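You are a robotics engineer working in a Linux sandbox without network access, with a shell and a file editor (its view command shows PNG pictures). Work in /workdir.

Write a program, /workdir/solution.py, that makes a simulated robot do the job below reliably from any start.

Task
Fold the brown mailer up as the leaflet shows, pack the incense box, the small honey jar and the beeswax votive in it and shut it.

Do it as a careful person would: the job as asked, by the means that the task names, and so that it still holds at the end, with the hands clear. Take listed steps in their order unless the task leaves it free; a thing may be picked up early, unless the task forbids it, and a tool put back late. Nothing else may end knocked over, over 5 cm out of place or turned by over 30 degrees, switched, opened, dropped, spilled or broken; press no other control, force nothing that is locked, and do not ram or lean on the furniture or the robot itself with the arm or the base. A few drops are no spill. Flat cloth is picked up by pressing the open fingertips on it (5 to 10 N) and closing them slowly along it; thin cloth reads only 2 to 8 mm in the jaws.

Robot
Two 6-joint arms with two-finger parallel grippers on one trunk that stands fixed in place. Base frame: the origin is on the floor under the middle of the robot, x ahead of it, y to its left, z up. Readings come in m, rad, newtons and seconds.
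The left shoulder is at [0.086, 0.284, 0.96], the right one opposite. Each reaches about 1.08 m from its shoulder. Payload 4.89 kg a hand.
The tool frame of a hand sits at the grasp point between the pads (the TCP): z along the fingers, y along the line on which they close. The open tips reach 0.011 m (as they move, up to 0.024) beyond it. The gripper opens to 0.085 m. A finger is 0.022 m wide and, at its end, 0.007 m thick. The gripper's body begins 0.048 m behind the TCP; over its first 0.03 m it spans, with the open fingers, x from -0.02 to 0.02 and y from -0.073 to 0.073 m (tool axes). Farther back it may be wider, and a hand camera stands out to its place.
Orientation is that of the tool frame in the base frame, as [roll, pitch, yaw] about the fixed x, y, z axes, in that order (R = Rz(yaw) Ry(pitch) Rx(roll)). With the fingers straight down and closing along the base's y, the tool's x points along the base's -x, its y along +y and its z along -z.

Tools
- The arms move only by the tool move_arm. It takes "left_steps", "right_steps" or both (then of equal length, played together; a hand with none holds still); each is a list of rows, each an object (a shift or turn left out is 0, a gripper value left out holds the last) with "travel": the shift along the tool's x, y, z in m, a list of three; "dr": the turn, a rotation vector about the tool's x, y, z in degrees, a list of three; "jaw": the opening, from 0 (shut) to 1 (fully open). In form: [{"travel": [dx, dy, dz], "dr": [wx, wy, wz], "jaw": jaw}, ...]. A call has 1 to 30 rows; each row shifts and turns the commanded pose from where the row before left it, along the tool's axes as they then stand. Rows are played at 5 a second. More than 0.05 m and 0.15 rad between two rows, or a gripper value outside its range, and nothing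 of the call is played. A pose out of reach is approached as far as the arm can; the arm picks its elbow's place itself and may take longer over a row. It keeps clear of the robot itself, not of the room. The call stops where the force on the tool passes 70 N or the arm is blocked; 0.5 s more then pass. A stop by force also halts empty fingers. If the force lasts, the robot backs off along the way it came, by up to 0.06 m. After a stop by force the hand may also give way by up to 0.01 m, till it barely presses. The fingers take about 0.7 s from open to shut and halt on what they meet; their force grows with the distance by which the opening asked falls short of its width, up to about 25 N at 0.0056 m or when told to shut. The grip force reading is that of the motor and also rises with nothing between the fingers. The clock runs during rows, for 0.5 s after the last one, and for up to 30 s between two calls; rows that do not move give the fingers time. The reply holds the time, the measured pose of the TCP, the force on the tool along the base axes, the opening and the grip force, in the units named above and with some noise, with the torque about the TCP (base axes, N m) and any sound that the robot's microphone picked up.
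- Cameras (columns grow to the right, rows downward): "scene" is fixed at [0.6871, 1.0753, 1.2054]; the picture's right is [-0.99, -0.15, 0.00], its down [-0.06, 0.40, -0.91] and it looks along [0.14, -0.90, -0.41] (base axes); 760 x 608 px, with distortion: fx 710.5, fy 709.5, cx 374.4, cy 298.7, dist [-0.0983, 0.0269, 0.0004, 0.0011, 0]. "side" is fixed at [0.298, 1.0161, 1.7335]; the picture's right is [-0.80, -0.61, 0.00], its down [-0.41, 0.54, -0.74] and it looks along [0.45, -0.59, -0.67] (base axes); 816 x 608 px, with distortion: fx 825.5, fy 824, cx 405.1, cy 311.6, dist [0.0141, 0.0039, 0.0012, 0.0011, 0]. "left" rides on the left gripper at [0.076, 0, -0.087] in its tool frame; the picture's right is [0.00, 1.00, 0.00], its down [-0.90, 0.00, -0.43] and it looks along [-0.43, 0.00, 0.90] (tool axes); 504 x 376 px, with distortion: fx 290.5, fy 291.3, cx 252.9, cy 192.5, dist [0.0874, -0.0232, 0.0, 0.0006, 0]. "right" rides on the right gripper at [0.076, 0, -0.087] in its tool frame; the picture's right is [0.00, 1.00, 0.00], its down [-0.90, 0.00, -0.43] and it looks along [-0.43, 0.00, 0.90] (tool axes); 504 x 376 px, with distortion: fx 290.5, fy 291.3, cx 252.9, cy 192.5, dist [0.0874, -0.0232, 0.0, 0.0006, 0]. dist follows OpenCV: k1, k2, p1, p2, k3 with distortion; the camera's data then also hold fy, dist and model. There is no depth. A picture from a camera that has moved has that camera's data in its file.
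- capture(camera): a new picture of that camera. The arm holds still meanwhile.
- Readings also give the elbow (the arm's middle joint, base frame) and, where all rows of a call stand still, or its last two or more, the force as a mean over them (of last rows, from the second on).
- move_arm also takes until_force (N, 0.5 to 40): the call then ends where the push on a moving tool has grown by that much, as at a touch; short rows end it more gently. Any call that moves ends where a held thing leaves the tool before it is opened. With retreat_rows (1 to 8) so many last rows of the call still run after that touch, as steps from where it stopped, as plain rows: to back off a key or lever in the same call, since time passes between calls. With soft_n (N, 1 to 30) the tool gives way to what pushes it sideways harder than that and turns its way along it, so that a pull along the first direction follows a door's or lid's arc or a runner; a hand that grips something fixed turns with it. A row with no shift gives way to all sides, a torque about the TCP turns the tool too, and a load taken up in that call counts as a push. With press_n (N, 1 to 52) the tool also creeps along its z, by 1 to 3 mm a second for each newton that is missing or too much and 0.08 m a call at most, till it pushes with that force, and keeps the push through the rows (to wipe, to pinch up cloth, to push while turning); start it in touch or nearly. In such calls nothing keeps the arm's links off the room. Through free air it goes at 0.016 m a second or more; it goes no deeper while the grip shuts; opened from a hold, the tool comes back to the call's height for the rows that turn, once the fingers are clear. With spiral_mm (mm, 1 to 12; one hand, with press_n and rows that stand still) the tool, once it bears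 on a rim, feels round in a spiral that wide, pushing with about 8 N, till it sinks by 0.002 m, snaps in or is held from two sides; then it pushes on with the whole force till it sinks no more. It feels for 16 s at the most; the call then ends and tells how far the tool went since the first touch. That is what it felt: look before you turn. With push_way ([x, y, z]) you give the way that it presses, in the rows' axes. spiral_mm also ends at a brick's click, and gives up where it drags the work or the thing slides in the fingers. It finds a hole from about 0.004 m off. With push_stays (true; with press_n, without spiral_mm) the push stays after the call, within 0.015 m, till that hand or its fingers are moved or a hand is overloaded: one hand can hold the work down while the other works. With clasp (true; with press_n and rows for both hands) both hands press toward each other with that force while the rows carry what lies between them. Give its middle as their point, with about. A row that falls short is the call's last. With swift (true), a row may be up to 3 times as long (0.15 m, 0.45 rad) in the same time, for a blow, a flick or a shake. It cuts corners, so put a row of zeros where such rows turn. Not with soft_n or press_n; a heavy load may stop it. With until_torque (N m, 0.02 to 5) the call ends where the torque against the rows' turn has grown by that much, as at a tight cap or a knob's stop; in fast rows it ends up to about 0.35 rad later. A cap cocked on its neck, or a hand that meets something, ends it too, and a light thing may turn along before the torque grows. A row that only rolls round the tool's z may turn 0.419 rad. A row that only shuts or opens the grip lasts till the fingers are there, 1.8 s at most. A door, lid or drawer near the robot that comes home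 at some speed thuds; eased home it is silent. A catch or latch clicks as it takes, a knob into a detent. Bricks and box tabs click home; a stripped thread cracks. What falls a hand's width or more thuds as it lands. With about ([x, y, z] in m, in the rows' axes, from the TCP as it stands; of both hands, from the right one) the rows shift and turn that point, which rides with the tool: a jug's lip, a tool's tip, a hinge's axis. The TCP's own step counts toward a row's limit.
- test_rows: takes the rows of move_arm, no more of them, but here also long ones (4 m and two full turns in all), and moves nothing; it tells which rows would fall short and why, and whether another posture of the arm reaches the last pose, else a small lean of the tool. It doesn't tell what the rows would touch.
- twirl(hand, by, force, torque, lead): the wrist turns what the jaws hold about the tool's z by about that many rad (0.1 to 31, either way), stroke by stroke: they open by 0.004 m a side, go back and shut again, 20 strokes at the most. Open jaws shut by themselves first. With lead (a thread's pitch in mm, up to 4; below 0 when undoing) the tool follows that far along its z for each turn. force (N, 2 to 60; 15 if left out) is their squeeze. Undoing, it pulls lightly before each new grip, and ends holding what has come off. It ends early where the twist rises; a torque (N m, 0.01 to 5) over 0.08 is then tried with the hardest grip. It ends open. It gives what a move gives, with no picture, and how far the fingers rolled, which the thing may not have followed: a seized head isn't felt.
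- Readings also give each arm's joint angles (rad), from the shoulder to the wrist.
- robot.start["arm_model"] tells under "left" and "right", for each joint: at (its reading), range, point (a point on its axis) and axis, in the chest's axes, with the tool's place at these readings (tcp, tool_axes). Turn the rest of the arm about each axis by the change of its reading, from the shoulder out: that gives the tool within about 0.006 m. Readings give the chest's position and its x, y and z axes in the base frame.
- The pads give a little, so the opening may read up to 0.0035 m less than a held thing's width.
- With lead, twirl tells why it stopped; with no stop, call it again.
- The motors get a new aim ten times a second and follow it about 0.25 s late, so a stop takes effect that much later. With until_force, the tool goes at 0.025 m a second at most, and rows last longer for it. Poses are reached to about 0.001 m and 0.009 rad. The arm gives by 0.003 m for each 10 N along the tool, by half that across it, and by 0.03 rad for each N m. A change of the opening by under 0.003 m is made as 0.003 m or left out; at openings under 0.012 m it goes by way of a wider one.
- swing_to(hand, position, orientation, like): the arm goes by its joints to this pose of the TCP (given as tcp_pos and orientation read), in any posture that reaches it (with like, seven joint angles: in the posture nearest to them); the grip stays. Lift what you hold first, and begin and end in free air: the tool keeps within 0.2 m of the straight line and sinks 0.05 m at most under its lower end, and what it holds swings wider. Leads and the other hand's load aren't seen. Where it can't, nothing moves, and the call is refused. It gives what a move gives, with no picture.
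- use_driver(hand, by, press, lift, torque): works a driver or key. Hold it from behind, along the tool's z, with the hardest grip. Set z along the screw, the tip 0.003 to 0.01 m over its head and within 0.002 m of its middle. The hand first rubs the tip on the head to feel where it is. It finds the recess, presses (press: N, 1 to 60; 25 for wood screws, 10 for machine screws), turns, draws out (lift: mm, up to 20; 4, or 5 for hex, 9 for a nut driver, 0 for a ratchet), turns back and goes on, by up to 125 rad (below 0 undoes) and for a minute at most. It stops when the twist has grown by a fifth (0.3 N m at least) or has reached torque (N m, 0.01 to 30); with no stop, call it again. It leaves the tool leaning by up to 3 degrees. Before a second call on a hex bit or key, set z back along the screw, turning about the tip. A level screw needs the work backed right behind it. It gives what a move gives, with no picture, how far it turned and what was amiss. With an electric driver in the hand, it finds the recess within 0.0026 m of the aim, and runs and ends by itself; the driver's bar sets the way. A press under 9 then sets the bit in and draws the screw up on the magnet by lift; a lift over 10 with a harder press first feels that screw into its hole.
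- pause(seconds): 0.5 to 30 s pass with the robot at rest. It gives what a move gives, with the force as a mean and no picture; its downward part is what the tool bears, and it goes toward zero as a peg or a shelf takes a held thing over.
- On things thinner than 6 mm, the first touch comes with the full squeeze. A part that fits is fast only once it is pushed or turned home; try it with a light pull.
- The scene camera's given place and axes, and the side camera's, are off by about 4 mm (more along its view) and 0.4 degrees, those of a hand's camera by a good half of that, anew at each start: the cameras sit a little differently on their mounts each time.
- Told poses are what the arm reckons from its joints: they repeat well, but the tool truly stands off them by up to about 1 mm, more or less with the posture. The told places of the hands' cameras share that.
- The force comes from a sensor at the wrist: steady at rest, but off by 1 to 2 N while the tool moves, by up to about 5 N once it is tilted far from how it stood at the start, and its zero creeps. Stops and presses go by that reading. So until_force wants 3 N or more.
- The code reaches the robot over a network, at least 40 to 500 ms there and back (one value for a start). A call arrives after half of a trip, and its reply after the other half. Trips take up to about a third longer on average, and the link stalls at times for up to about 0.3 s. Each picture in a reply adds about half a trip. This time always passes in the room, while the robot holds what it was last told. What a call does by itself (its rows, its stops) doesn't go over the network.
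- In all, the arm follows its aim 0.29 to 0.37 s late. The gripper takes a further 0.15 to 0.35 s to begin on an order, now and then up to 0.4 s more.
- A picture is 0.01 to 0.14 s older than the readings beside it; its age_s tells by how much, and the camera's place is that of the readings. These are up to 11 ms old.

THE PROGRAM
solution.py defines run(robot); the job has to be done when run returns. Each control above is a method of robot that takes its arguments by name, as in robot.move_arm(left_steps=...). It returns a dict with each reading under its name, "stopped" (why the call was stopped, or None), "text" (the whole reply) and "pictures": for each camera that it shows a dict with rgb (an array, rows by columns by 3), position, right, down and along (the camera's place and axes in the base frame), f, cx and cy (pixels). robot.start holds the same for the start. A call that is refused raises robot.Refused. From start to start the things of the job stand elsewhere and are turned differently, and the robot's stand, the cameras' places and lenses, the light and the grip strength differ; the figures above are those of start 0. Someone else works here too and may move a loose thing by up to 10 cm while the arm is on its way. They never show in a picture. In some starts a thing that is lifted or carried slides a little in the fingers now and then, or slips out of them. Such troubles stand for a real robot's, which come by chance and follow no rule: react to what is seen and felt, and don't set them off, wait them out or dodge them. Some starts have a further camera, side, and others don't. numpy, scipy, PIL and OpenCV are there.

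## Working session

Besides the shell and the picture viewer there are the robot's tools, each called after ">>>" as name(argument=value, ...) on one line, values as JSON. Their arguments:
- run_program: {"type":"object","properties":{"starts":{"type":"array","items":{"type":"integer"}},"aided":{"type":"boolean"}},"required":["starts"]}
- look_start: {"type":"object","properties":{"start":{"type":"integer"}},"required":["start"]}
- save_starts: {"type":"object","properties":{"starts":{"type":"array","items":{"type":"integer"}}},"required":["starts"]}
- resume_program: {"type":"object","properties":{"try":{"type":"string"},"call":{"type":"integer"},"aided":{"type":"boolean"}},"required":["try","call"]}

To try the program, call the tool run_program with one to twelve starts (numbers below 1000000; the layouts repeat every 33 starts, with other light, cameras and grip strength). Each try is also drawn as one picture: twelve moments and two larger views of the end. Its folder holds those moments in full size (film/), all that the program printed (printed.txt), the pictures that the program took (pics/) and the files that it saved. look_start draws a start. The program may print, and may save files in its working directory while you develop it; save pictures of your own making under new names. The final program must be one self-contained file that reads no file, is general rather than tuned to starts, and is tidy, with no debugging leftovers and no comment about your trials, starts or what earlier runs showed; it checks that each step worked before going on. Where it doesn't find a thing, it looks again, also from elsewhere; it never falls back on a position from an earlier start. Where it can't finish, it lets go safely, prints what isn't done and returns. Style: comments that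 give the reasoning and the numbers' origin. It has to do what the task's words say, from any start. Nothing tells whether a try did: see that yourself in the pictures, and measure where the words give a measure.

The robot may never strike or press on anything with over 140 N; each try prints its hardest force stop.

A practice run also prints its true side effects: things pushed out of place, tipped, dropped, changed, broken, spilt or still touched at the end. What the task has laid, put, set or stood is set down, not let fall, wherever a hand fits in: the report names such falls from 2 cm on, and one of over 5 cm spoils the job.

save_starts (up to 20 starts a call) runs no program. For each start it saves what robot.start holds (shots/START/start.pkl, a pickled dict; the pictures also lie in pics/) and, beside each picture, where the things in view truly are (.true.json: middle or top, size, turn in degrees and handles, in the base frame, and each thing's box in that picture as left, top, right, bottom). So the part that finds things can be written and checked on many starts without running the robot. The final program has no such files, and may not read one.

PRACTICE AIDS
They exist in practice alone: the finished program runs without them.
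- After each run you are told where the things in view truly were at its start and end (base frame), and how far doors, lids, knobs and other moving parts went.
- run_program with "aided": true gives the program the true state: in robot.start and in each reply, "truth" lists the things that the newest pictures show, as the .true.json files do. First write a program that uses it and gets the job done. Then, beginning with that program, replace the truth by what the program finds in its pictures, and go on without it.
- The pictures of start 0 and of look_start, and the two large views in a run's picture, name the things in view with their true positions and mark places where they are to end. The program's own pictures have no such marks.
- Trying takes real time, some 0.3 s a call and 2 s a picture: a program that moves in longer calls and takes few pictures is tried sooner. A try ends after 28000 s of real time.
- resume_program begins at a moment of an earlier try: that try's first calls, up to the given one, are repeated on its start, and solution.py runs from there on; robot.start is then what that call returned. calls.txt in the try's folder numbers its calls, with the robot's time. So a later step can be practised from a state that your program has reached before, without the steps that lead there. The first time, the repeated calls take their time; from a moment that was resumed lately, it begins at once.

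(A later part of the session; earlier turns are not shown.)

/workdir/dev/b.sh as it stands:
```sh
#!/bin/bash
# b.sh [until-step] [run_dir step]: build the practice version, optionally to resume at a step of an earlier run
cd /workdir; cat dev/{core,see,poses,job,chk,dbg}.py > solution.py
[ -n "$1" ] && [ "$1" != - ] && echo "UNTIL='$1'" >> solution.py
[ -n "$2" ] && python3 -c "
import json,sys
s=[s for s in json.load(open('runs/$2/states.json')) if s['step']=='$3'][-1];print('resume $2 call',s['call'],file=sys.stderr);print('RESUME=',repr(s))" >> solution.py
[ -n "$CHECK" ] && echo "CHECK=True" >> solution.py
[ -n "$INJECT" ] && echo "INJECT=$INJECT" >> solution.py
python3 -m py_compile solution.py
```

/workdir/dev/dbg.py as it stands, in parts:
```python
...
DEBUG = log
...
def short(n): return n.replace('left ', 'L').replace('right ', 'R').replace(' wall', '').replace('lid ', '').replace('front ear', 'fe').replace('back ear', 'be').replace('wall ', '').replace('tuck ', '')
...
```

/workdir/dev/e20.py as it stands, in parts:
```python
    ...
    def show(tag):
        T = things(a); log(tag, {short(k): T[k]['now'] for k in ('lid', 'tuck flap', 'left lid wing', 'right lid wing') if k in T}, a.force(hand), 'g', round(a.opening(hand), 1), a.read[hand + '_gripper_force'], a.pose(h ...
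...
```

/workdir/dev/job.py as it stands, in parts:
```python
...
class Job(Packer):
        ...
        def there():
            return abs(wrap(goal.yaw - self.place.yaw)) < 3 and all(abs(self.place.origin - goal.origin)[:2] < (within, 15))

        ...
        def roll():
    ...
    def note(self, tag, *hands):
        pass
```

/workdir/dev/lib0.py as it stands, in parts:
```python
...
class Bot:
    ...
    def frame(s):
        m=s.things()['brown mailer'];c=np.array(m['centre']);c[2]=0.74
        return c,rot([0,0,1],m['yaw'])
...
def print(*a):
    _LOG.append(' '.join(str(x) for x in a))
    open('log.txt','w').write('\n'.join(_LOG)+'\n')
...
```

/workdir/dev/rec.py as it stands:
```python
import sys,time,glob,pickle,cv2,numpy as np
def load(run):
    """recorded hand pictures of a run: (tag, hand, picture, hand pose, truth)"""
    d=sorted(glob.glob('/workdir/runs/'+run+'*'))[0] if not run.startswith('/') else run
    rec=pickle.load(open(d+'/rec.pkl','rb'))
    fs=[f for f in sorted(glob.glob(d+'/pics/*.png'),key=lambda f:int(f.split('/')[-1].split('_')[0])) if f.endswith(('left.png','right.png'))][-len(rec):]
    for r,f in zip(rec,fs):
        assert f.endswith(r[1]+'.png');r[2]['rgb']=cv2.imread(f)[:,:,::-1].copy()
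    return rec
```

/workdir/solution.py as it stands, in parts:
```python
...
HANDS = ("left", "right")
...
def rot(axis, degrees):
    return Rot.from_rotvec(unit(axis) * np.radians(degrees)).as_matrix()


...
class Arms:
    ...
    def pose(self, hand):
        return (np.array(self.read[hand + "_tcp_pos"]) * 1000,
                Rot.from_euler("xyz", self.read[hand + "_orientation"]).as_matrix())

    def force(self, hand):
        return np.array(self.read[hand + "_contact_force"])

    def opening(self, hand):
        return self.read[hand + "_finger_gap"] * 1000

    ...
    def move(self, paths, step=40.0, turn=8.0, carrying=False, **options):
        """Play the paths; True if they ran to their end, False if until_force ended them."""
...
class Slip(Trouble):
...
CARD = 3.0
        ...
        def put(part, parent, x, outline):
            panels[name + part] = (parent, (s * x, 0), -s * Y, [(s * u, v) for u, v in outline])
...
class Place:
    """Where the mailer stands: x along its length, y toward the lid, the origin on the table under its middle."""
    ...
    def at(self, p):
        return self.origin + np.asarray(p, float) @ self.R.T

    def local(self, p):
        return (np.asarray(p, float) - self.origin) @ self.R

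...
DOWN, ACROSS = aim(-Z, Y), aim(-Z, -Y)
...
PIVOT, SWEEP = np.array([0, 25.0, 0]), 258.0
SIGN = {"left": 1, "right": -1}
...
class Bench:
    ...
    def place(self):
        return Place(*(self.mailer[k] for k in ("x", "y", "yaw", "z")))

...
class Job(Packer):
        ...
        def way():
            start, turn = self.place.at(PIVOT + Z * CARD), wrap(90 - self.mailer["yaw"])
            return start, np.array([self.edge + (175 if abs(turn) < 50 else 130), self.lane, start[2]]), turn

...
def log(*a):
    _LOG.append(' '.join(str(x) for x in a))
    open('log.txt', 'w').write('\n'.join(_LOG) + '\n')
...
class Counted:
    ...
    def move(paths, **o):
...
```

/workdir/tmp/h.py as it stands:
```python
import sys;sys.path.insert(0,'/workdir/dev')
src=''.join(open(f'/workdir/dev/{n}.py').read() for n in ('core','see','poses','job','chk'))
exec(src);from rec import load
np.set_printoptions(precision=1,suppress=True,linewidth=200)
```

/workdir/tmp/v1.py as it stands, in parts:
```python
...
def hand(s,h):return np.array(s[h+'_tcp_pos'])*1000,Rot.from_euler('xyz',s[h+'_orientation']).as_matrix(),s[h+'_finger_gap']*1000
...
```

View /workdir/runs/051_start90/film.png

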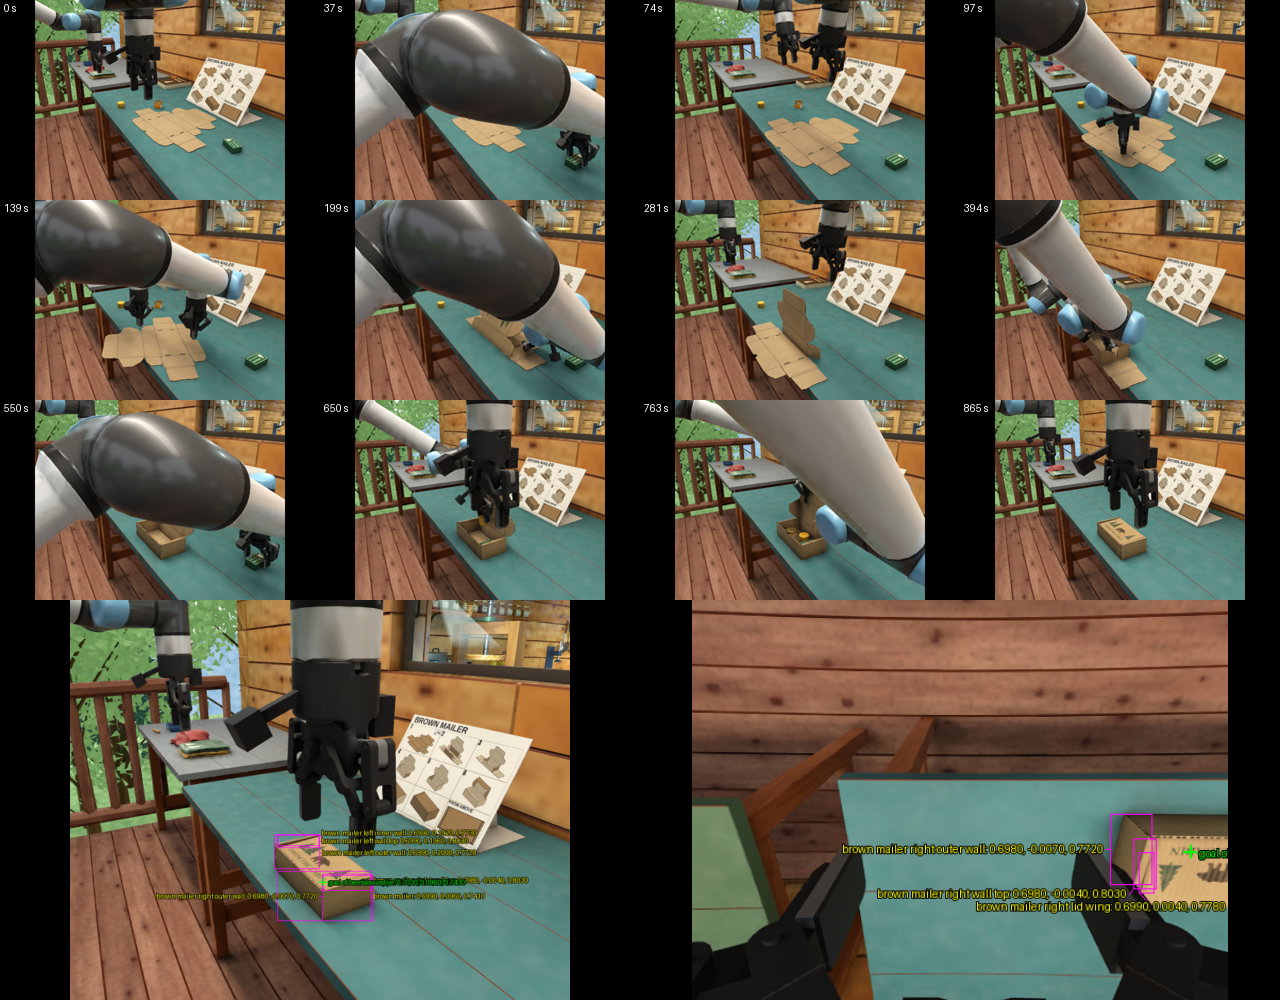

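```bash
cd /workdir && grep -B4 -A4 "passed its limit" runs/043_start27/log.txt | cut -c1-240 | head -24; sed -n 44,52p runs/051_start90/calls.txt; cat runs/051_start90/printed.txt | head -5; ls runs/051_start90; python3 - <<'E'
import json
S=json.load(open('/workdir/runs/051_start90/states.json'));print([(s['step'],s['call']) for s in S])
E
```

```text
look #55 t=98 (713,-145,-75) err(-1.4,1.7,0.1) 
calibrated 0.87 #63 t=109 (714,-146,-74) err(0.1,1.2,0.5) z=741.1 edge=597 [-1.7 -0.5  3.  -0.1  0.3 -0.2] [-1.3  3.3 -3.1  0.1  0.2 -0.3]
look #67 t=114 (714,-146,-74) err(0.2,1.1,0.5) 
pressed #72 t=121  | l F[ 0  0 14] e[0 0 8] g0.0 | r F[-1  0 13] e[ 1 -1  8] g0.0
   STOP: 123.8 stopped in row 12 (right hand): the force on the tool passed its limit at 70 N (the readings are from after the stop) ['lay_lid_forward', 'until', 'swivel', 'drag']
retry after: stopped in row 12 (right hand): the force on the tool passed its limit at 70 N (the readings are from after the stop); the commanded pose is now the measured one #73 t=124 box off(4,10,39) tilt 0 
   fit 63 0.06
look #79 t=130 (718,-136,-35) err(0.2,0.4,-0.0) 
retry? #79 t=130 
pressed #83 t=136  | l F[-2  1 13] e[ 0 -1  6] g0.0 | r F[ 0 -1 13] e[1 1 6] g0.0
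44 79.1 s move_arm
45 80.5 s move_arm
46 81.6 s move_arm
47 82.7 s move_arm
48 83.8 s move_arm
49 85.4 s move_arm
50 87.0 s move_arm
51 88.7 s move_arm
52 91.2 s move_arm
calls.txt
film
film.png
log.txt
pics
printed.txt
rec.pkl
solution.py
states.json
[('clear', 8), ('lay', 20), ('back', 105), ('turn', 129), ('front', 147), ('ears1', 165), ('ears2', 182), ('side1', 199), ('side2', 222), ('pack', 245), ('left wing', 331), ('right wing', 344), ('flap', 357), ('shut', 374)]
```

```bash
cd /workdir && cat > dev/e23.py <<'E'
def run(robot):
    r = Counted(robot); j = r.job = Job(r); a = j.arms
    a.gap = dict.fromkeys(HANDS, 0.0)
    j.mailer.update(x=714.1, y=110.3, yaw=-85.0, z=739.8); j.edge = 593; j.lane = 100
    start = j.place.at(PIVOT + Z * CARD); to = np.array([j.edge + 130, j.lane, start[2]]); stroke = 70
    steps = [(start + (to - start) * k, rot(Z, stroke * (k - 0.5))) for k in np.linspace(0, 1, 2 + int(abs(stroke) / 5))]
    ways = {h: [(middle + R @ Y * SIGN[h] * 120, R @ DOWN) for middle, R in steps] for h in HANDS}
    P = {h: [(p + a.goal[h][0] - way[0][0], R) for p, R in way[1:]] for h, way in ways.items()}
    for lo, hi in ((0, 3), (3, 4), (4, 5), (5, 6), (6, 7), (7, 8), (8, 15)):
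        try: a.move({h: P[h][lo:hi] for h in HANDS}, step=15)
        except Trouble as t: log('T', t); break
        finally:
            robot.capture(camera='right'); o = robot.capture(camera='scene'); m = [t for t in o['truth'] if t['name'] == 'brown mailer']
            Pl = Place(m[0]['centre'][0] * 1000, m[0]['centre'][1] * 1000, m[0]['yaw']) if m else j.place
            log(hi, Pl.yaw, *[f"| {h} F{a.force(h)} at {Pl.local(a.pose(h)[0])} e{a.pose(h)[0] - a.goal[h][0]} g{a.opening(h):.1f} q{np.array(a.read[h + '_joint angles']).round(2).tolist()}" for h in HANDS])
E
dev/b.sh - && cat dev/e23.py >> solution.py
```

```text
(no output)
```

>>> resume_program(try="051_start90", call=48, aided=true)

```text
start 90: the program ran to its end; ended at 98 s after 21 calls; force stops 0; side effects: gift is still touched; gift back is still touched; gift left back ear is still touched; gift right side is still touched; picture: runs/052_start90/film.png
truly, at the start (base frame, m): brown mailer middle [0.793, 0.216, 0.741], turned -87.0 degrees; incense box middle [0.924, -0.079, 0.753], turned -105.0 degrees; brown mailer inside top [0.797, 0.216, 0.743], turned -87.0 degrees; small honey jar middle [0.88, 0.431, 0.759], turned 56.0 degrees; beeswax votive middle [0.693, 0.542, 0.756], turned -10.0 degrees; brown mailer left inner wall middle [0.783, 0.417, 0.741], turned to 0.0 degrees (shut 90.0, open 0.0); brown mailer right front ear middle [0.717, 0.089, 0.741], turned to -0.0 degrees (shut 90.0, open 0.0); brown mailer left front ear middle [0.705, 0.335, 0.741], turned to -0.0 degrees (shut 90.0, open 0.0); brown mailer left wall top middle [0.785, 0.383, 0.741], turned to 0.0 degrees (shut 90.0, open 0.0); brown mailer right inner wall middle [0.803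, 0.015, 0.741], turned to 0.0 degrees (shut 90.0, open 0.0); brown mailer left outer wall middle [0.786, 0.35, 0.741], turned to -0.0 degrees (shut 90.0, open 0.0); brown mailer right wall top middle [0.801, 0.048, 0.741], turned to 0.0 degrees (shut 90.0, open 0.0); brown mailer right outer wall middle [0.799, 0.082, 0.741], turned to -0.0 degrees (shut 90.0, open 0.0); brown mailer front wall middle [0.71, 0.212, 0.741], turned to -0.0 degrees (shut 90.0, open 0.0); brown mailer left back ear middle [0.868, 0.343, 0.741], turned to 0.0 degrees (shut 90.0, open 0.0); brown mailer right back ear middle [0.88, 0.097, 0.741], turned to 0.0 degrees (shut 90.0, open 0.0)
truly, at the end (base frame, m): brown mailer middle [0.709, 0.077, 0.741], turned -26.0 degrees; incense box middle [0.918, -0.195, 0.753], turned -180.0 degrees; brown mailer inside top [0.711, 0.08, 0.743], turned -26.0 degrees; small honey jar middle [0.88, 0.431, 0.759], turned 56.0 degrees; beeswax votive middle [0.693, 0.542, 0.756], turned -10.0 degrees; brown mailer left back ear middle [0.633, 0.203, 0.741], turned to 0.0 degrees (shut 90.0, open 0.0); brown mailer right outer wall middle [0.83, 0.019, 0.741], turned to -0.0 degrees (shut 90.0, open 0.0); brown mailer right front ear middle [0.784, -0.05, 0.742], turned to 0.0 degrees (shut 90.0, open 0.0); brown mailer right wall top middle [0.86, 0.004, 0.742], turned to 0.1 degrees (shut 90.0, open 0.0); brown mailer left lid wing middle [0.677, 0.274, 0.742], turned to 0.1 degrees (shut 90.0, open 0.0); brown mailer left outer wall middle [0.588, 0.135, 0.742], turned to 0.0 degrees (shut 90.0, open 0.0); brown mailer right inner wall middle [0.89, -0.011, 0.742], turned to 0.0 degrees (shut 90.0, open 0.0); brown mailer back wall middle [0.745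, 0.152, 0.741], turned to -0.0 degrees (shut 90.0, open 0.0); brown mailer left wall top middle [0.558, 0.149, 0.742], turned to 0.0 degrees (shut 90.0, open 0.0); brown mailer right back ear middle [0.855, 0.097, 0.742], turned to 0.1 degrees (shut 90.0, open 0.0); brown mailer front wall middle [0.673, 0.002, 0.742], turned to 0.1 degrees (shut 90.0, open 0.0)
truly, parts that move: brown mailer left inner wall turns from 90 (shut) to 0 (open) degrees: 0 at the start, 0 to 0 on the way, 0 at the end; brown mailer right front ear turns from 90 (shut) to 0 (open) degrees: -0 at the start, -0 to -0 on the way, 0 at the end; brown mailer left front ear turns from 90 (shut) to 0 (open) degrees: -0 at the start, -0 to -0 on the way, 0 at the end; brown mailer left wall top turns from 90 (shut) to 0 (open) degrees: 0 at the start, 0 to 0 on the way, 0 at the end; brown mailer right inner wall turns from 90 (shut) to 0 (open) degrees: 0 at the start, 0 to 0 on the way, 0 at the end; brown mailer left outer wall turns from 90 (shut) to 0 (open) degrees: -0 at the start, -0 to -0 on the way, 0 at the end; brown mailer right wall top turns from 90 (shut) to 0 (open) degrees: 0 at the start, 0 to 0.1 on the way, 0.1 at the end; brown mailer right outer wall turns from 90 (shut) to 0 (open) degrees: -0 at the start, -0 to -0 on the way, -0 at the end
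```

```bash
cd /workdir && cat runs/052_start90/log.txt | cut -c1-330
```

```text
3 -74.0 | left F[ 5.8 -1.1 13.9] at [-95.3 100.2  26.4] e[2.7 0.5 0. ] g0.0 q[0.09, 0.85, 0.0, 1.36, 2.22, 1.58, -0.29] | right F[-5.3  2.3 13.2] at [ 95.6 -48.9  27. ] e[-1.8  1.3 -0.2] g0.0 q[0.41, 0.87, 0.0, 1.32, 2.18, 1.57, 0.77]
4 -70.0 | left F[ 6.  -1.5 14.4] at [-95.6  99.4  26.4] e[2.7 0.8 0. ] g0.0 q[0.08, 0.83, 0.0, 1.4, 2.24, 1.57, -0.21] | right F[-5.8  2.7 13.4] at [ 98.3 -47.3  27. ] e[-1.2  0.2 -0.2] g0.0 q[0.4, 0.88, 0.0, 1.29, 2.17, 1.57, 0.68]
5 -66.0 | left F[ 5.9  0.4 14. ] at [-96.2  97.6  26.4] e[2.5 1.  0. ] g0.0 q[0.08, 0.81, 0.0, 1.44, 2.25, 1.58, -0.13] | right F[-6.5 -0.3 14. ] at [ 98.7 -47.   26.9] e[-1.6  0.6 -0.3] g0.0 q[0.39, 0.89, 0.0, 1.27, 2.16, 1.57, 0.59]
6 -62.0 | left F[ 4.8  0.1 15.5] at [-96.4  97.   26.4] e[2.6 1.4 0. ] g0.0 q[0.08, 0.79, 0.0, 1.48, 2.28, 1.58, -0.04] | right F[-7.8 -0.2 13.6] at [100.  -46.2  27.1] e[-2.2  0.3 -0.1] g0.0 q[0.38, 0.9, 0.0, 1.24, 2.14, 1.57, 0.5]
7 -58.0 | left F[ 5.4  0.9 13.9] at [-97.9  96.1  26.5] e[2.6 1.6 0.1] g0.0 q[0.08, 0.77, 0.0, 1.52, 2.3, 1.57, 0.04] | right F[-7.2  0.2 16. ] at [100.1 -44.9  27. ] e[-2.1  0.2 -0.2] g0.0 q[0.38, 0.92, 0.0, 1.22, 2.13, 1.57, 0.42]
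8 -54.0 | left F[ 6.3  2.1 12.8] at [-97.7  95.7  26.5] e[2.9 1.9 0.1] g0.0 q[0.09, 0.75, 0.0, 1.55, 2.31, 1.58, 0.12] | right F[-5.4 -0.4 13.2] at [102.2 -43.   27.1] e[-1.5 -0.1 -0.1] g0.0 q[0.37, 0.93, 0.0, 1.19, 2.12, 1.57, 0.33]
15 -26.0 | left F[ 4.1  4.2 14. ] at [-102.3   88.6   26.3] e[ 2.2  2.5 -0.1] g0.0 q[0.14, 0.65, 0.0, 1.76, 2.41, 1.57, 0.74] | right F[-6.7 -4.7 15.1] at [106.9 -34.1  27. ] e[-1.2 -1.5 -0.2] g0.0 q[0.36, 1.07, 0.0, 0.91, 1.97, 1.57, -0.25]
```

```bash
cd /workdir; cp dev/job.py dev/job_051.py; cp dev/see.py dev/see_051.py; cp dev/core.py dev/core_051.py; cp dev/poses.py dev/poses_051.py
python3 - <<'E'
import pickle,numpy as np
np.set_printoptions(precision=3,suppress=True,linewidth=160)
d=pickle.load(open('shots/0/start.pkl','rb'))
m=d['arm_model']['left'];print(type(m), list(m) if isinstance(m,dict) else len(m))
for k,v in (m.items() if isinstance(m,dict) else enumerate(m)):
    if isinstance(v,list) and isinstance(v[0],dict):
        for j in v: print('  ',j)
    else: print(k,v)
print(np.ptp([pickle.load(open(f'shots/{s}/start.pkl','rb'))['chest position'] for s in range(33)],axis=0))
E
sed -n 1,40p dev/chk.py | cut -c1-220; grep -h "^set " runs/051*/log.txt | cut -c1-120 | awk '{print $2,$3,$4,$5}' | sort | tr '\n' ';' | cut -c1-1500
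```

```text
<class 'dict'> ['at', 'range', 'point', 'axis', 'slides', 'tcp', 'tool_axes']
at [-0.18902, -0.05864, 0.0, 1.97344, 1.91428, 1.57027, -0.18954]
range [[-2.96706, 2.96706], [-1.65806, 1.95477], [0.0, 0.0], [0.03491, 2.86234], [-1.15192, 4.76475], [-2.96706, 2.96706], [-3.05433, 3.05433]]
point [[0.06, 0.42, 0.0], [0.0859, 0.2845, 0.0], [0.0859, 0.2845, 0.0], [0.0369, 0.4084, 0.4243], [0.3993, 0.4778, 0.2921], [0.4232, 0.353, 0.2921], [0.5214, 0.3718, 0.192]]
axis [[0.0, 0.0, -1.0], [-0.1879, 0.9822, 0.0], [0.0, 0.0, 0.0], [-0.1879, 0.9822, 0.0], [0.1879, -0.9822, 0.0], [0.9822, 0.1879, -0.0006], [0.0005, 0.0005, 1.0]]
slides [False, False, False, False, False, False, False]
tcp [0.5213, 0.3717, 0.05]
tool_axes [[-1.0, 0.0006, 0.0005], [0.0006, 1.0, -0.0005], [-0.0005, -0.0005, -1.0]]
[0. 0. 0.]
"""offline clearance checks and drawing"""
import numpy as np,cv2
def boxpts(lo,hi,d=4):
    ax=[np.linspace(a,b,max(2,int(np.ceil((b-a)/d))+1)) for a,b in zip(lo,hi)]
    G=np.stack(np.meshgrid(*ax,indexing='ij'),-1).reshape(-1,3)
    return G[((G==lo)|(G==hi)).any(1)]
def bar(a,b,w,hx,d=4):
    a,b=np.array(a,float),np.array(b,float);L=np.linalg.norm(b-a);u=(b-a)/L;n=np.array([-u[1],u[0]])
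    P=boxpts([-hx,-w/2,-w/3],[hx,w/2,L+w/3],d);yz=a+P[:,1:2]*n+P[:,2:3]*u
    return np.column_stack([P[:,0],yz])
def cyl(a,b,r,d=8):
    a,b=np.array(a,float),np.array(b,float);u=unit(b-a);n=unit(np.cross(u,[0.3,0.5,0.81]));m=np.cross(u,n)
    t=np.linspace(0,2*np.pi,int(2*np.pi*r/d),endpoint=False);ring=np.outer(np.cos(t),n)+np.outer(np.sin(t),m)
    out=[a+(b-a)*k+ring*r for k in np.linspace(0,1,int(np.linalg.norm(b-a)/d)+2)]
    out+=[e+ring*r*k for e in(a,b) for k in(0.3,0.65)]
    return np.vstack(out)
_H={}
def hand_parts(gap):
    gap=round(gap)
    if gap in _H:return _H[gap]
    t=tip_reach(gap);g=gap/2;drv=(np.interp(gap,[0,42,85],[57,64,64]),np.interp(gap,[0,42,85],[-66,-79,-92]))
    pad=boxpts([-11,g,t-37.5],[11,g+7,t],2);pad=pad[~((abs(pad[:,0])>9)&(pad[:,2]>t-1))]
    fing=np.vstack([pad,boxpts([-7.5,g+7,t-37.5],[7.5,g+13,t-8],2.5)])
    kn=np.vstack([bar((g+7,t-44),(g+23,t-49),13,13.5),bar((g+7,t-50),(13,-80),12,19.5),bar((g+23,t-50),drv,13,10),bar(drv,(32,-92),13,8)])
    mir=lambda P:np.vstack([P,P*[1,-1,1]])
    palm=np.vstack([boxpts([-15,-16,-70],[15,16,-48]),boxpts([-15,-40,-100],[15,40,-72])])
    parts={'f+':fing,'f-':fing*[1,-1,1],'knuckle':np.vstack([mir(kn),palm]),'body':cyl([0,0,-100],[0,0,-200],39),
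           'block':boxpts([-55,-20,-122],[-30,20,-85],6),'cam':np.vstack([boxpts([66,-16,-116],[99,16,-84],6),boxpts([38,-8,-124],[66,8,-104],6)])}
    _H[gap]=parts;return parts
def arm_pts(hand,p,R):
    q=joints_for(hand,p,R)
    if q is None:return None
    m=np.array([1,1 if hand=='left' else -1,1.]);hd=-q[0];r=np.array([np.cos(hd),np.sin(hd),0]);a=np.array([-r[1],r[0],0])
    d=lambda t:r*np.sin(t)+Z*np.cos(t)
    e=SHOULDER+425*d(q[1]);w=e+392*d(q[1]+q[2]);u=d(q[1]+q[2]-q[3]+np.pi/2);w1=w-a*134;w2=w1+u*100;z=m*R[:,2]
    return m*np.vstack([cyl(e-a*7,w-a*7,45,16),cyl(w+a*52,w-a*90,42,14),cyl(w1-u*58,w1+u*55,42,14),cyl(w2-z*58,w2+z*45,42,14)])
def hand_world(hand,p,R,gap):
    out={k:v@R.T+p for k,v in hand_parts(gap).items()}
    A=arm_pts(hand,p,R)
    if A is not None:out['arm']=A
honey jar -0.0 #277;honey jar -0.3 #288;honey jar -0.6 #276;honey jar -0.7 #283;honey jar -0.7 #287;honey jar -0.8 #276;honey jar 0.2 #30;honey jar 0.3 #281;honey jar 0.3 #284;honey jar 1.0 #272;honey jar 1.2 #294;honey jar 1.2 #325;incense box -0.1 #18;incense box -0.2 #241;incense box -0.2 #248;incense box -0.6 #236;incense box -0.6 #237;incense box -0.9 #243;incense box 0.1 #242;incense box 0.1 #264;incense box 0.2 #18;incense box 0.3 #18;incense box 0.3 #232;incense box 0.3 #254;incense box 0.5 #18;incense box 0.5 #244;incense box 0.6 #18;incense box 0.8 #18;incense box 0.9 #18;incense box 1.6 #18;incense box 3.7 #247;incense box 3.8 #236;votive -0.0 #260 t=629;votive -0.0 #271 t=611;votive -0.0 #309 t=656;votive -0.2 #260 t=532;votive -0.2 #261 t=574;votive -0.2 #278 t=690;votive 0.1 #272 t=551;votive 0.6 #256 t=608;votive 0.8 #267 t=662;votive 0.8 #268 t=532;votive 0.9 #265 t=564;
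```

```bash
cd /workdir && grep -n "close look at votive" runs/051_start66/log.txt | cut -c1-100; ls runs/051_start66/pics | grep png | sed -n '60,90p' | tr '\n' ' '; python3 - <<'E'
import cv2,glob,numpy as np,re
L=open('/workdir/runs/051_start66/log.txt').read()
n=int(re.findall(r'close look at votive \S+ #(\d+)',L)[-1]);k=int(re.findall(r'refound honey jar \S+ #(\d+)',L)[-1])
fs=[glob.glob(f'/workdir/runs/051_start66/pics/{i:03d}_*.png')[0] for i in (n,k)]
a=cv2.imread('/workdir/start0/pics/000_scene.png')
ims=[cv2.resize(cv2.imread(f),(756,564),interpolation=cv2.INTER_CUBIC) for f in fs]
cv2.imwrite('/workdir/tmp/a.png',np.hstack(ims));print(fs)
E
```

```text
79:close look at votive 0.57 #250 t=588  vot err[0.3 0.6] tilt 0
392_right.png 395_left.png 396_right.png Traceback (most recent call last):
  File "<stdin>", line 4, in <module>
IndexError: list index out of range
```

View /workdir/tmp/a.png

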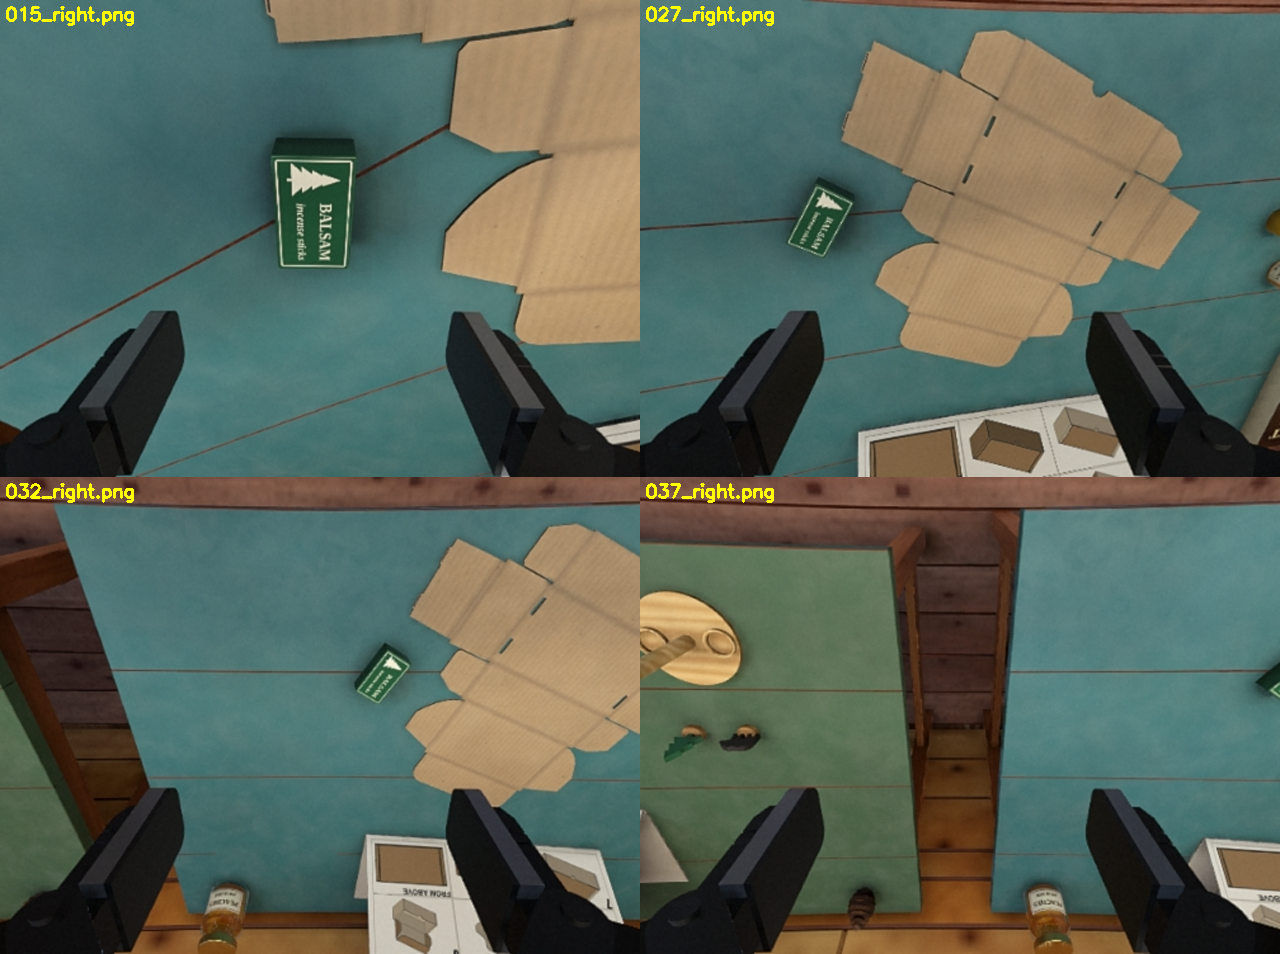

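```bash
cd /workdir && ls runs/051_start66/pics | grep png | tr '\n' ' '; python3 - <<'E'
import pickle
R=pickle.load(open('/workdir/runs/051_start66/rec.pkl','rb'));print([(r[0],r[1][0]) for r in R])
E
```

```text
000_left.png 000_right.png 000_scene.png 000_side.png 003_left.png 004_right.png 008_left.png 010_right.png 015_right.png 037_left.png 038_right.png 042_left.png 043_right.png 047_left.png 048_right.png 052_left.png 053_right.png 066_left.png 067_right.png 078_left.png 080_right.png 091_left.png 092_right.png 104_left.png 105_right.png 132_left.png 133_right.png 143_left.png 144_right.png 165_left.png 166_right.png 184_left.png 185_right.png 205_left.png 206_right.png 230_left.png 231_right.png 254_left.png 255_right.png 264_left.png 265_right.png 269_right.png 281_left.png 282_right.png 290_left.png 291_right.png 295_left.png 307_left.png 308_right.png 313_left.png 325_left.png 326_right.png 339_left.png 340_right.png 353_left.png 354_right.png 372_left.png 373_right.png 391_left.png 392_right.png 395_left.png 396_right.png [(3, 'l'), (4, 'r'), (7, 'l'), (8, 'r'), (12, 'r'), (28, 'l'), (29, 'r'), (32, 'l'), (33, 'r'), (36, 'l'), (37, 'r'), (40, 'l'), (41, 'r'), (51, 'l'), (52, 'r'), (61, 'l'), (62, 'r'), (71, 'l'), (72, 'r'), (82, 'l'), (83, 'r'), (105, 'l'), (106, 'r'), (114, 'l'), (115, 'r'), (133, 'l'), (134, 'r'), (149, 'l'), (150, 'r'), (167, 'l'), (168, 'r'), (190, 'l'), (191, 'r'), (212, 'l'), (213, 'r'), (221, 'l'), (222, 'r'), (226, 'r'), (237, 'l'), (238, 'r'), (245, 'l'), (246, 'r'), (250, 'l'), (261, 'l'), (262, 'r'), (266, 'l'), (277, 'l'), (278, 'r'), (290, 'l'), (291, 'r'), (303, 'l'), (304, 'r'), (321, 'l'), (322, 'r'), (339, 'l'), (340, 'r'), (343, 'l'), (344, 'r')]
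```

```bash
cd /workdir && python3 - <<'E'
import cv2,numpy as np
fs=['295_left','313_left','325_left','395_left']
ims=[cv2.resize(cv2.imread(f'runs/051_start66/pics/{f}.png'),(680,508),interpolation=cv2.INTER_CUBIC) for f in fs]
cv2.imwrite('tmp/a.png',np.vstack([np.hstack(ims[:2]),np.hstack(ims[2:])]))
E
```

```text
(no output)
```

View /workdir/tmp/a.png

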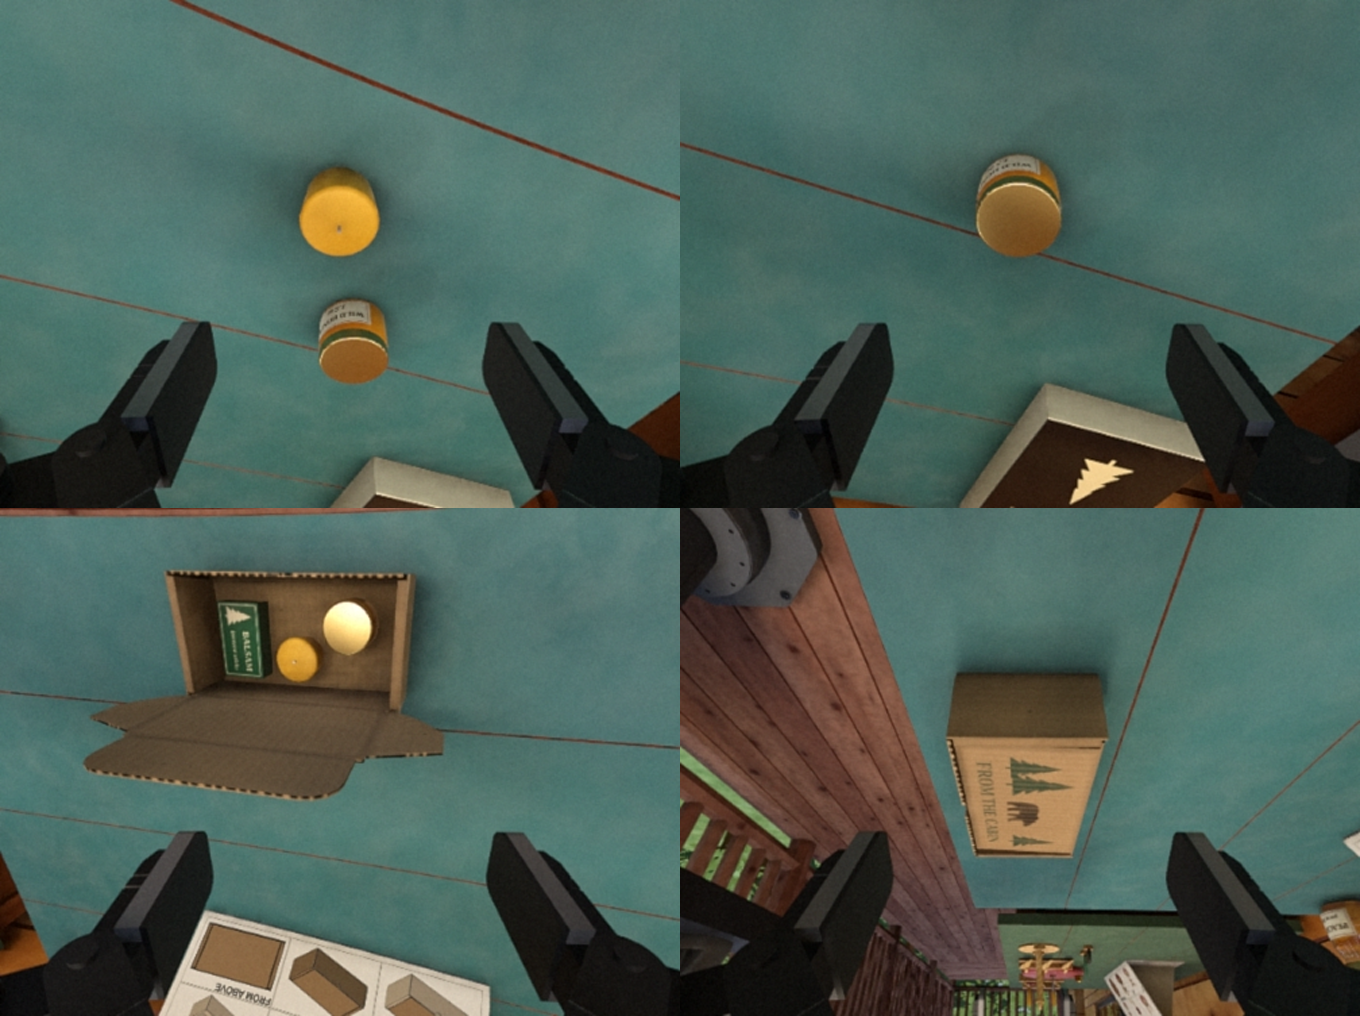

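```bash
cd /workdir && cat > dev/core.py <<'E'
"""Folds the flat mailer into a box, packs the incense box, the honey jar and the votive into it and shuts it.

Three things about the card shape the method:
- Flat card can't be pinched off a bare table. So the blank is slid about by fingertips pressed on it, and each panel
  is hung over the table's near edge, where a finger can get under it.
- A crease keeps only about 0.55 of the angle that it was bent to. So whatever has to stand at 90 degrees by itself is
  bent to about 165, while the other hand holds the mailer down.
- Nothing stays quite where it is put. So after each step both hand cameras look, a jointed model of the mailer is
  fitted to its outlines, and the step is repeated from the new fit until the folds and places are as they should be.

Lengths are in mm, angles in degrees and forces in N, except in what goes to and comes from the robot. A hand's pose is
(place of the TCP, tool axes as columns, opening); without an opening the jaws stay as they are.
"""
import re
from collections import namedtuple
from contextlib import suppress
from copy import copy
from functools import cache
from itertools import chain, product

import cv2
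import numpy as np
from scipy.spatial.transform import Rotation as Rot

HANDS = ("left", "right")
SIGN = {"left": 1, "right": -1}  # of y on that arm's side
X, Y, Z = np.eye(3)


class Trouble(Exception):
    """Something went wrong that drawing back, looking and trying again may mend."""


class Slip(Trouble):
    """What a hand carried has left it."""


# ---------------------------------------------------------------- geometry
def other(hand):
    return HANDS[hand == "left"]


def unit(v):
    v = np.asarray(v, float)
    return v / np.linalg.norm(v)


def wrap(degrees):
    return (degrees + 180.0) % 360.0 - 180.0


def sind(degrees):
    return np.sin(np.radians(degrees))


def cosd(degrees):
    return np.cos(np.radians(degrees))


def heading(degrees):
    return np.array([cosd(degrees), sind(degrees), 0.0])


def rot(axis, degrees):
    return Rot.from_rotvec(unit(axis) * np.radians(degrees)).as_matrix()


def aim(z, y):
    """Tool axes with the fingers along z, closing as nearly as may be along y."""
    z = unit(z)
    y = unit(np.asarray(y, float) - z * np.dot(y, z))
    return np.column_stack([np.cross(y, z), y, z])


def grid(xs, ys, z):
    return np.stack(np.meshgrid(xs, ys, [z], indexing="ij"), -1)[:, :, 0]


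def distance_to_path(points, path):
    """How far points lie from a chain of straight pieces, seen from above."""
    points, path = np.asarray(points, float)[..., None, :2], np.asarray(path, float)[:, :2]
    along = path[1:] - path[:-1]
    share = (((points - path[:-1]) * along).sum(-1) / ((along ** 2).sum(-1) + 1e-9)).clip(0, 1)
    return np.linalg.norm(points - path[:-1] - share[..., None] * along, axis=-1).min(-1)


# ---------------------------------------------------------------- the arms
# The links and the left arm's first, upright axis are those of the robot's arm model. So are the joints' ranges (rad),
# less a margin; the elbow and the wrist are also kept from straightening, as the arm can't follow a line there.
UPPER_ARM, FOREARM, WRIST_OFFSET, WRIST_LINK, TOOL_LENGTH = 425.0, 392.0, 134.0, 100.0, 242.0
SHOULDER = np.array([60.0, 420.0, 960.0])
JOINT_LOW = np.array([-2.9, -1.6, 0.25, -1.1, 0.17, -2.98])
JOINT_HIGH = np.array([2.9, 1.9, 2.8, 4.7, 2.9, 2.98])
OPEN = 85.0


def joints_for(hand, p, R):
    """The six joint angles for a pose with the elbow up, or None. The right arm is the left one's mirror image."""
    flip = np.array([1.0, SIGN[hand], 1.0])
    x, z = flip * R[:, 0], flip * R[:, 2]
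    wrist = flip * p - z * TOOL_LENGTH - SHOULDER
    radius = np.hypot(wrist[0], wrist[1])
    if radius < WRIST_OFFSET + 20:
        return None
    swing = np.arctan2(wrist[1], wrist[0]) + np.arcsin(WRIST_OFFSET / radius)
    out = np.array([np.cos(swing), np.sin(swing), 0.0])
    across = np.array([-out[1], out[0], 0.0])
    pitch = np.arctan2(-z @ out, -z[2])
    link = out * np.cos(pitch) - Z * np.sin(pitch)
    far, high = (wrist - link * WRIST_LINK) @ out, (wrist - link * WRIST_LINK)[2]
    c = (far ** 2 + high ** 2 - UPPER_ARM ** 2 - FOREARM ** 2) / (2 * UPPER_ARM * FOREARM)
    if abs(c) > 1:
        return None
    elbow = np.arccos(c)
    shoulder = np.arctan2(far, high) - np.arctan2(FOREARM * np.sin(elbow), UPPER_ARM + FOREARM * c)
    # The fourth joint is wrapped into the full turn that is centred on its range.
    return np.array([-swing, shoulder, elbow, (shoulder + elbow - pitch + 1.335) % (2 * np.pi) - 1.335,
                     np.arccos(np.clip(-z @ across, -1, 1)), np.arctan2(x @ np.cross(z, link), -x @ link)])


def reachable(hand, p, R):
    q = joints_for(hand, p, R)
    return q is not None and bool(np.all((q > JOINT_LOW) & (q < JOINT_HIGH)))


def within_reach(hand, p, R):
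    """The place drawn in toward the arm's shoulder, level, as far as it takes for the hand to get there."""
    inward = unit((SHOULDER * [1, SIGN[hand], 1] - p) * [1, 1, 0])
    return next((p + inward * d for d in range(0, 300, 5) if reachable(hand, p + inward * d, R)), p)


def tip_reach(gap):
    """How far the tips stand beyond the TCP: they swing on 57 mm links, from 11 mm when open to 24 mm."""
    return np.sqrt(57.0 ** 2 - (gap / 2 - 6.0) ** 2) - 33.3


def tip_corners(gap):
    """The corners of both fingertips in the tool frame: 22 mm wide, 7 mm thick at the end and 13 mm from 9 mm back."""
    t = tip_reach(gap)
    return np.array([[sx * x, sy * (gap / 2 + y), t - back] for sx in (-1, 1) for sy in (-1, 1)
                     for x, y, back in ((8.5, 7, 0), (11, 7, 2), (7.5, 13, 9))])


@cache
def hand_outline(gap):
    """Points 7 mm apart along the fingers, knuckles and body, and round the camera, in the tool frame."""
    t, g = tip_reach(gap), gap / 2
    lines = [[(s * 11, g, t), (s * 11, g + 7, t), (s * 8, g + 13, t - 8), (s * 8, g + 13, t - 35),
              (s * 14, g + 30, t - 43), (s * 14, 70, -80), (s * 28, 28, -100), (s * 28, 28, -200)] for s in (-1, 1)]
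    lines.append([(-39, 0, -200), (-55, 20, -122), (-55, 20, -85), (66, 16, -84), (99, 16, -84), (99, 16, -116),
                  (39, 0, -200)])
    half = np.vstack([np.linspace(a, b, 2 + int(np.linalg.norm(np.subtract(b, a)) / 7))
                      for line in lines for a, b in zip(line, line[1:])])
    return np.vstack([half, half * [1, -1, 1]])


def touching(point, R, push):
    """The TCP's place at which the shut tips lie over `point`, seen along `push`, and just touch it."""
    middle = R[:, 2] * tip_reach(0)
    lead = np.max(tip_corners(0) @ R.T @ push) - middle @ push
    return point - middle - push * lead


class Arms:
    """Moves the hands to poses in the base frame. The robot's rows are steps, so the commanded poses are kept here."""

    def __init__(self, robot):
        self.robot = robot
        self.read = dict(robot.start)
        self.goal = {h: self.pose(h) for h in HANDS}
        self.gap = {h: min(OPEN, self.opening(h)) for h in HANDS}
        self.clicks = 0

    def pose(self, hand):
        return (np.array(self.read[hand + "_tcp_pos"]) * 1000,
                Rot.from_euler("xyz", self.read[hand + "_orientation"]).as_matrix())

    def force(self, hand):
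        return np.array(self.read[hand + "_contact_force"])

    def opening(self, hand):
        return self.read[hand + "_finger_gap"] * 1000

    def holds(self, hand, width):
        """Whether the jaws bear on something of that width; the pads give by up to 3.5 mm."""
        return abs(self.opening(hand) - width) < 3.5 and self.read[hand + "_gripper_force"] > 2

    def rows(self, paths, step, turn=8.0):
        """Cut equally long lists of poses, {hand: poses}, into poses at most `step` and `turn` apart."""
        rows = {h: [] for h in paths}
        last = {h: (*self.goal[h], self.gap[h]) for h in paths}
        for poses in zip(*paths.values()):
            legs, count = {}, 1
            for h, pose in zip(paths, poses):
                (p, R, gap), (p0, R0, gap0) = (*pose, None)[:3], last[h]
                spin = Rot.from_matrix(R0.T @ R).as_rotvec()
                legs[h] = (p - p0, spin, 0.0 if gap is None else gap - gap0)
                count = max(count, np.linalg.norm(p - p0) / step, np.degrees(np.linalg.norm(spin)) / turn)
            count = int(np.ceil(count - 1e-6))
            for h, (shift, spin, widen) in legs.items():
                p0, R0, gap0 = last[h]
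                rows[h] += [(p0 + shift * k, R0 @ Rot.from_rotvec(spin * k).as_matrix(), gap0 + widen * k)
                            for k in np.arange(1, count + 1) / count]
                last[h] = rows[h][-1]
        return rows

    def _send(self, rows, options):
        """One call of move_arm; gives why it was stopped, or None."""
        steps, goal, gaps = {}, dict(self.goal), dict(self.gap)
        for h, poses in rows.items():
            steps[h + "_steps"] = []
            for p, R, gap in poses:
                p0, R0 = goal[h]
                row = {"travel": (R0.T @ (p - p0) / 1000).tolist(),
                       "dr": Rot.from_matrix(R0.T @ R).as_rotvec(degrees=True).tolist()}
                if abs(gap - gaps[h]) > 1e-6:
                    row["jaw"], gaps[h] = float(np.clip(gap / OPEN, 0, 1)), gap
                steps[h + "_steps"].append(row)
                goal[h] = (p, R)
        try:
            self.read.update(self.robot.move_arm(**steps, **options))
        except self.robot.Refused as refusal:
            raise Trouble(refusal) from None
        self.goal, self.gap = goal, gaps
        self.clicks += sum(line.count("click") for line in self.read["text"].split("\n") if line.startswith("heard"))
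        self.note(self.read["stopped"])
        return self.read["stopped"]

    def move(self, paths, step=40.0, turn=8.0, carrying=False, **options):
        """Play the paths, {hand: poses}; True if they ran to their end, False if until_force ended them.

        A row lasts 0.2 s, so `step` and `turn` set the speed; the robot allows 50 mm, 8.6 degrees and 30 rows a call.
        """
        rows, false_losses = self.rows(paths, step, turn), 0
        # A row that fell short would send all later ones astray, so nothing starts unless every row can be reached.
        for h, poses in rows.items():
            if not all(reachable(h, p, R) for p, R, _ in poses):
                raise Trouble(f"the way is out of the {h} hand's reach")
        while any(rows.values()):
            stopped = self._send({h: poses[:30] for h, poses in rows.items()}, options)
            if not stopped:
                for h in rows:
                    # The arm gives by up to 0.3 mm a newton; well beyond that, it hasn't followed.
                    off = np.linalg.norm(self.pose(h)[0] - self.goal[h][0])
                    if "out of reach" in self.read["text"] or off > 15 + 0.5 * np.linalg.norm(self.force(h)):
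                        self.goal[h] = self.pose(h)
                        raise Trouble(f"the {h} hand ended {off:.0f} mm short")
                rows = {h: poses[30:] for h, poses in rows.items()}
                continue
            # A stop makes the measured pose the commanded one for both hands, so a hand that pressed has let up.
            holding = {h: (*self.goal[h], self.gap[h]) for h in HANDS if h not in rows}
            self.goal = {h: self.pose(h) for h in HANDS}
            if "as much as was asked" in stopped:
                return False
            if "left the tool" not in stopped or false_losses > 5:
                raise Trouble(stopped)
            if carrying:
                raise Slip(stopped)
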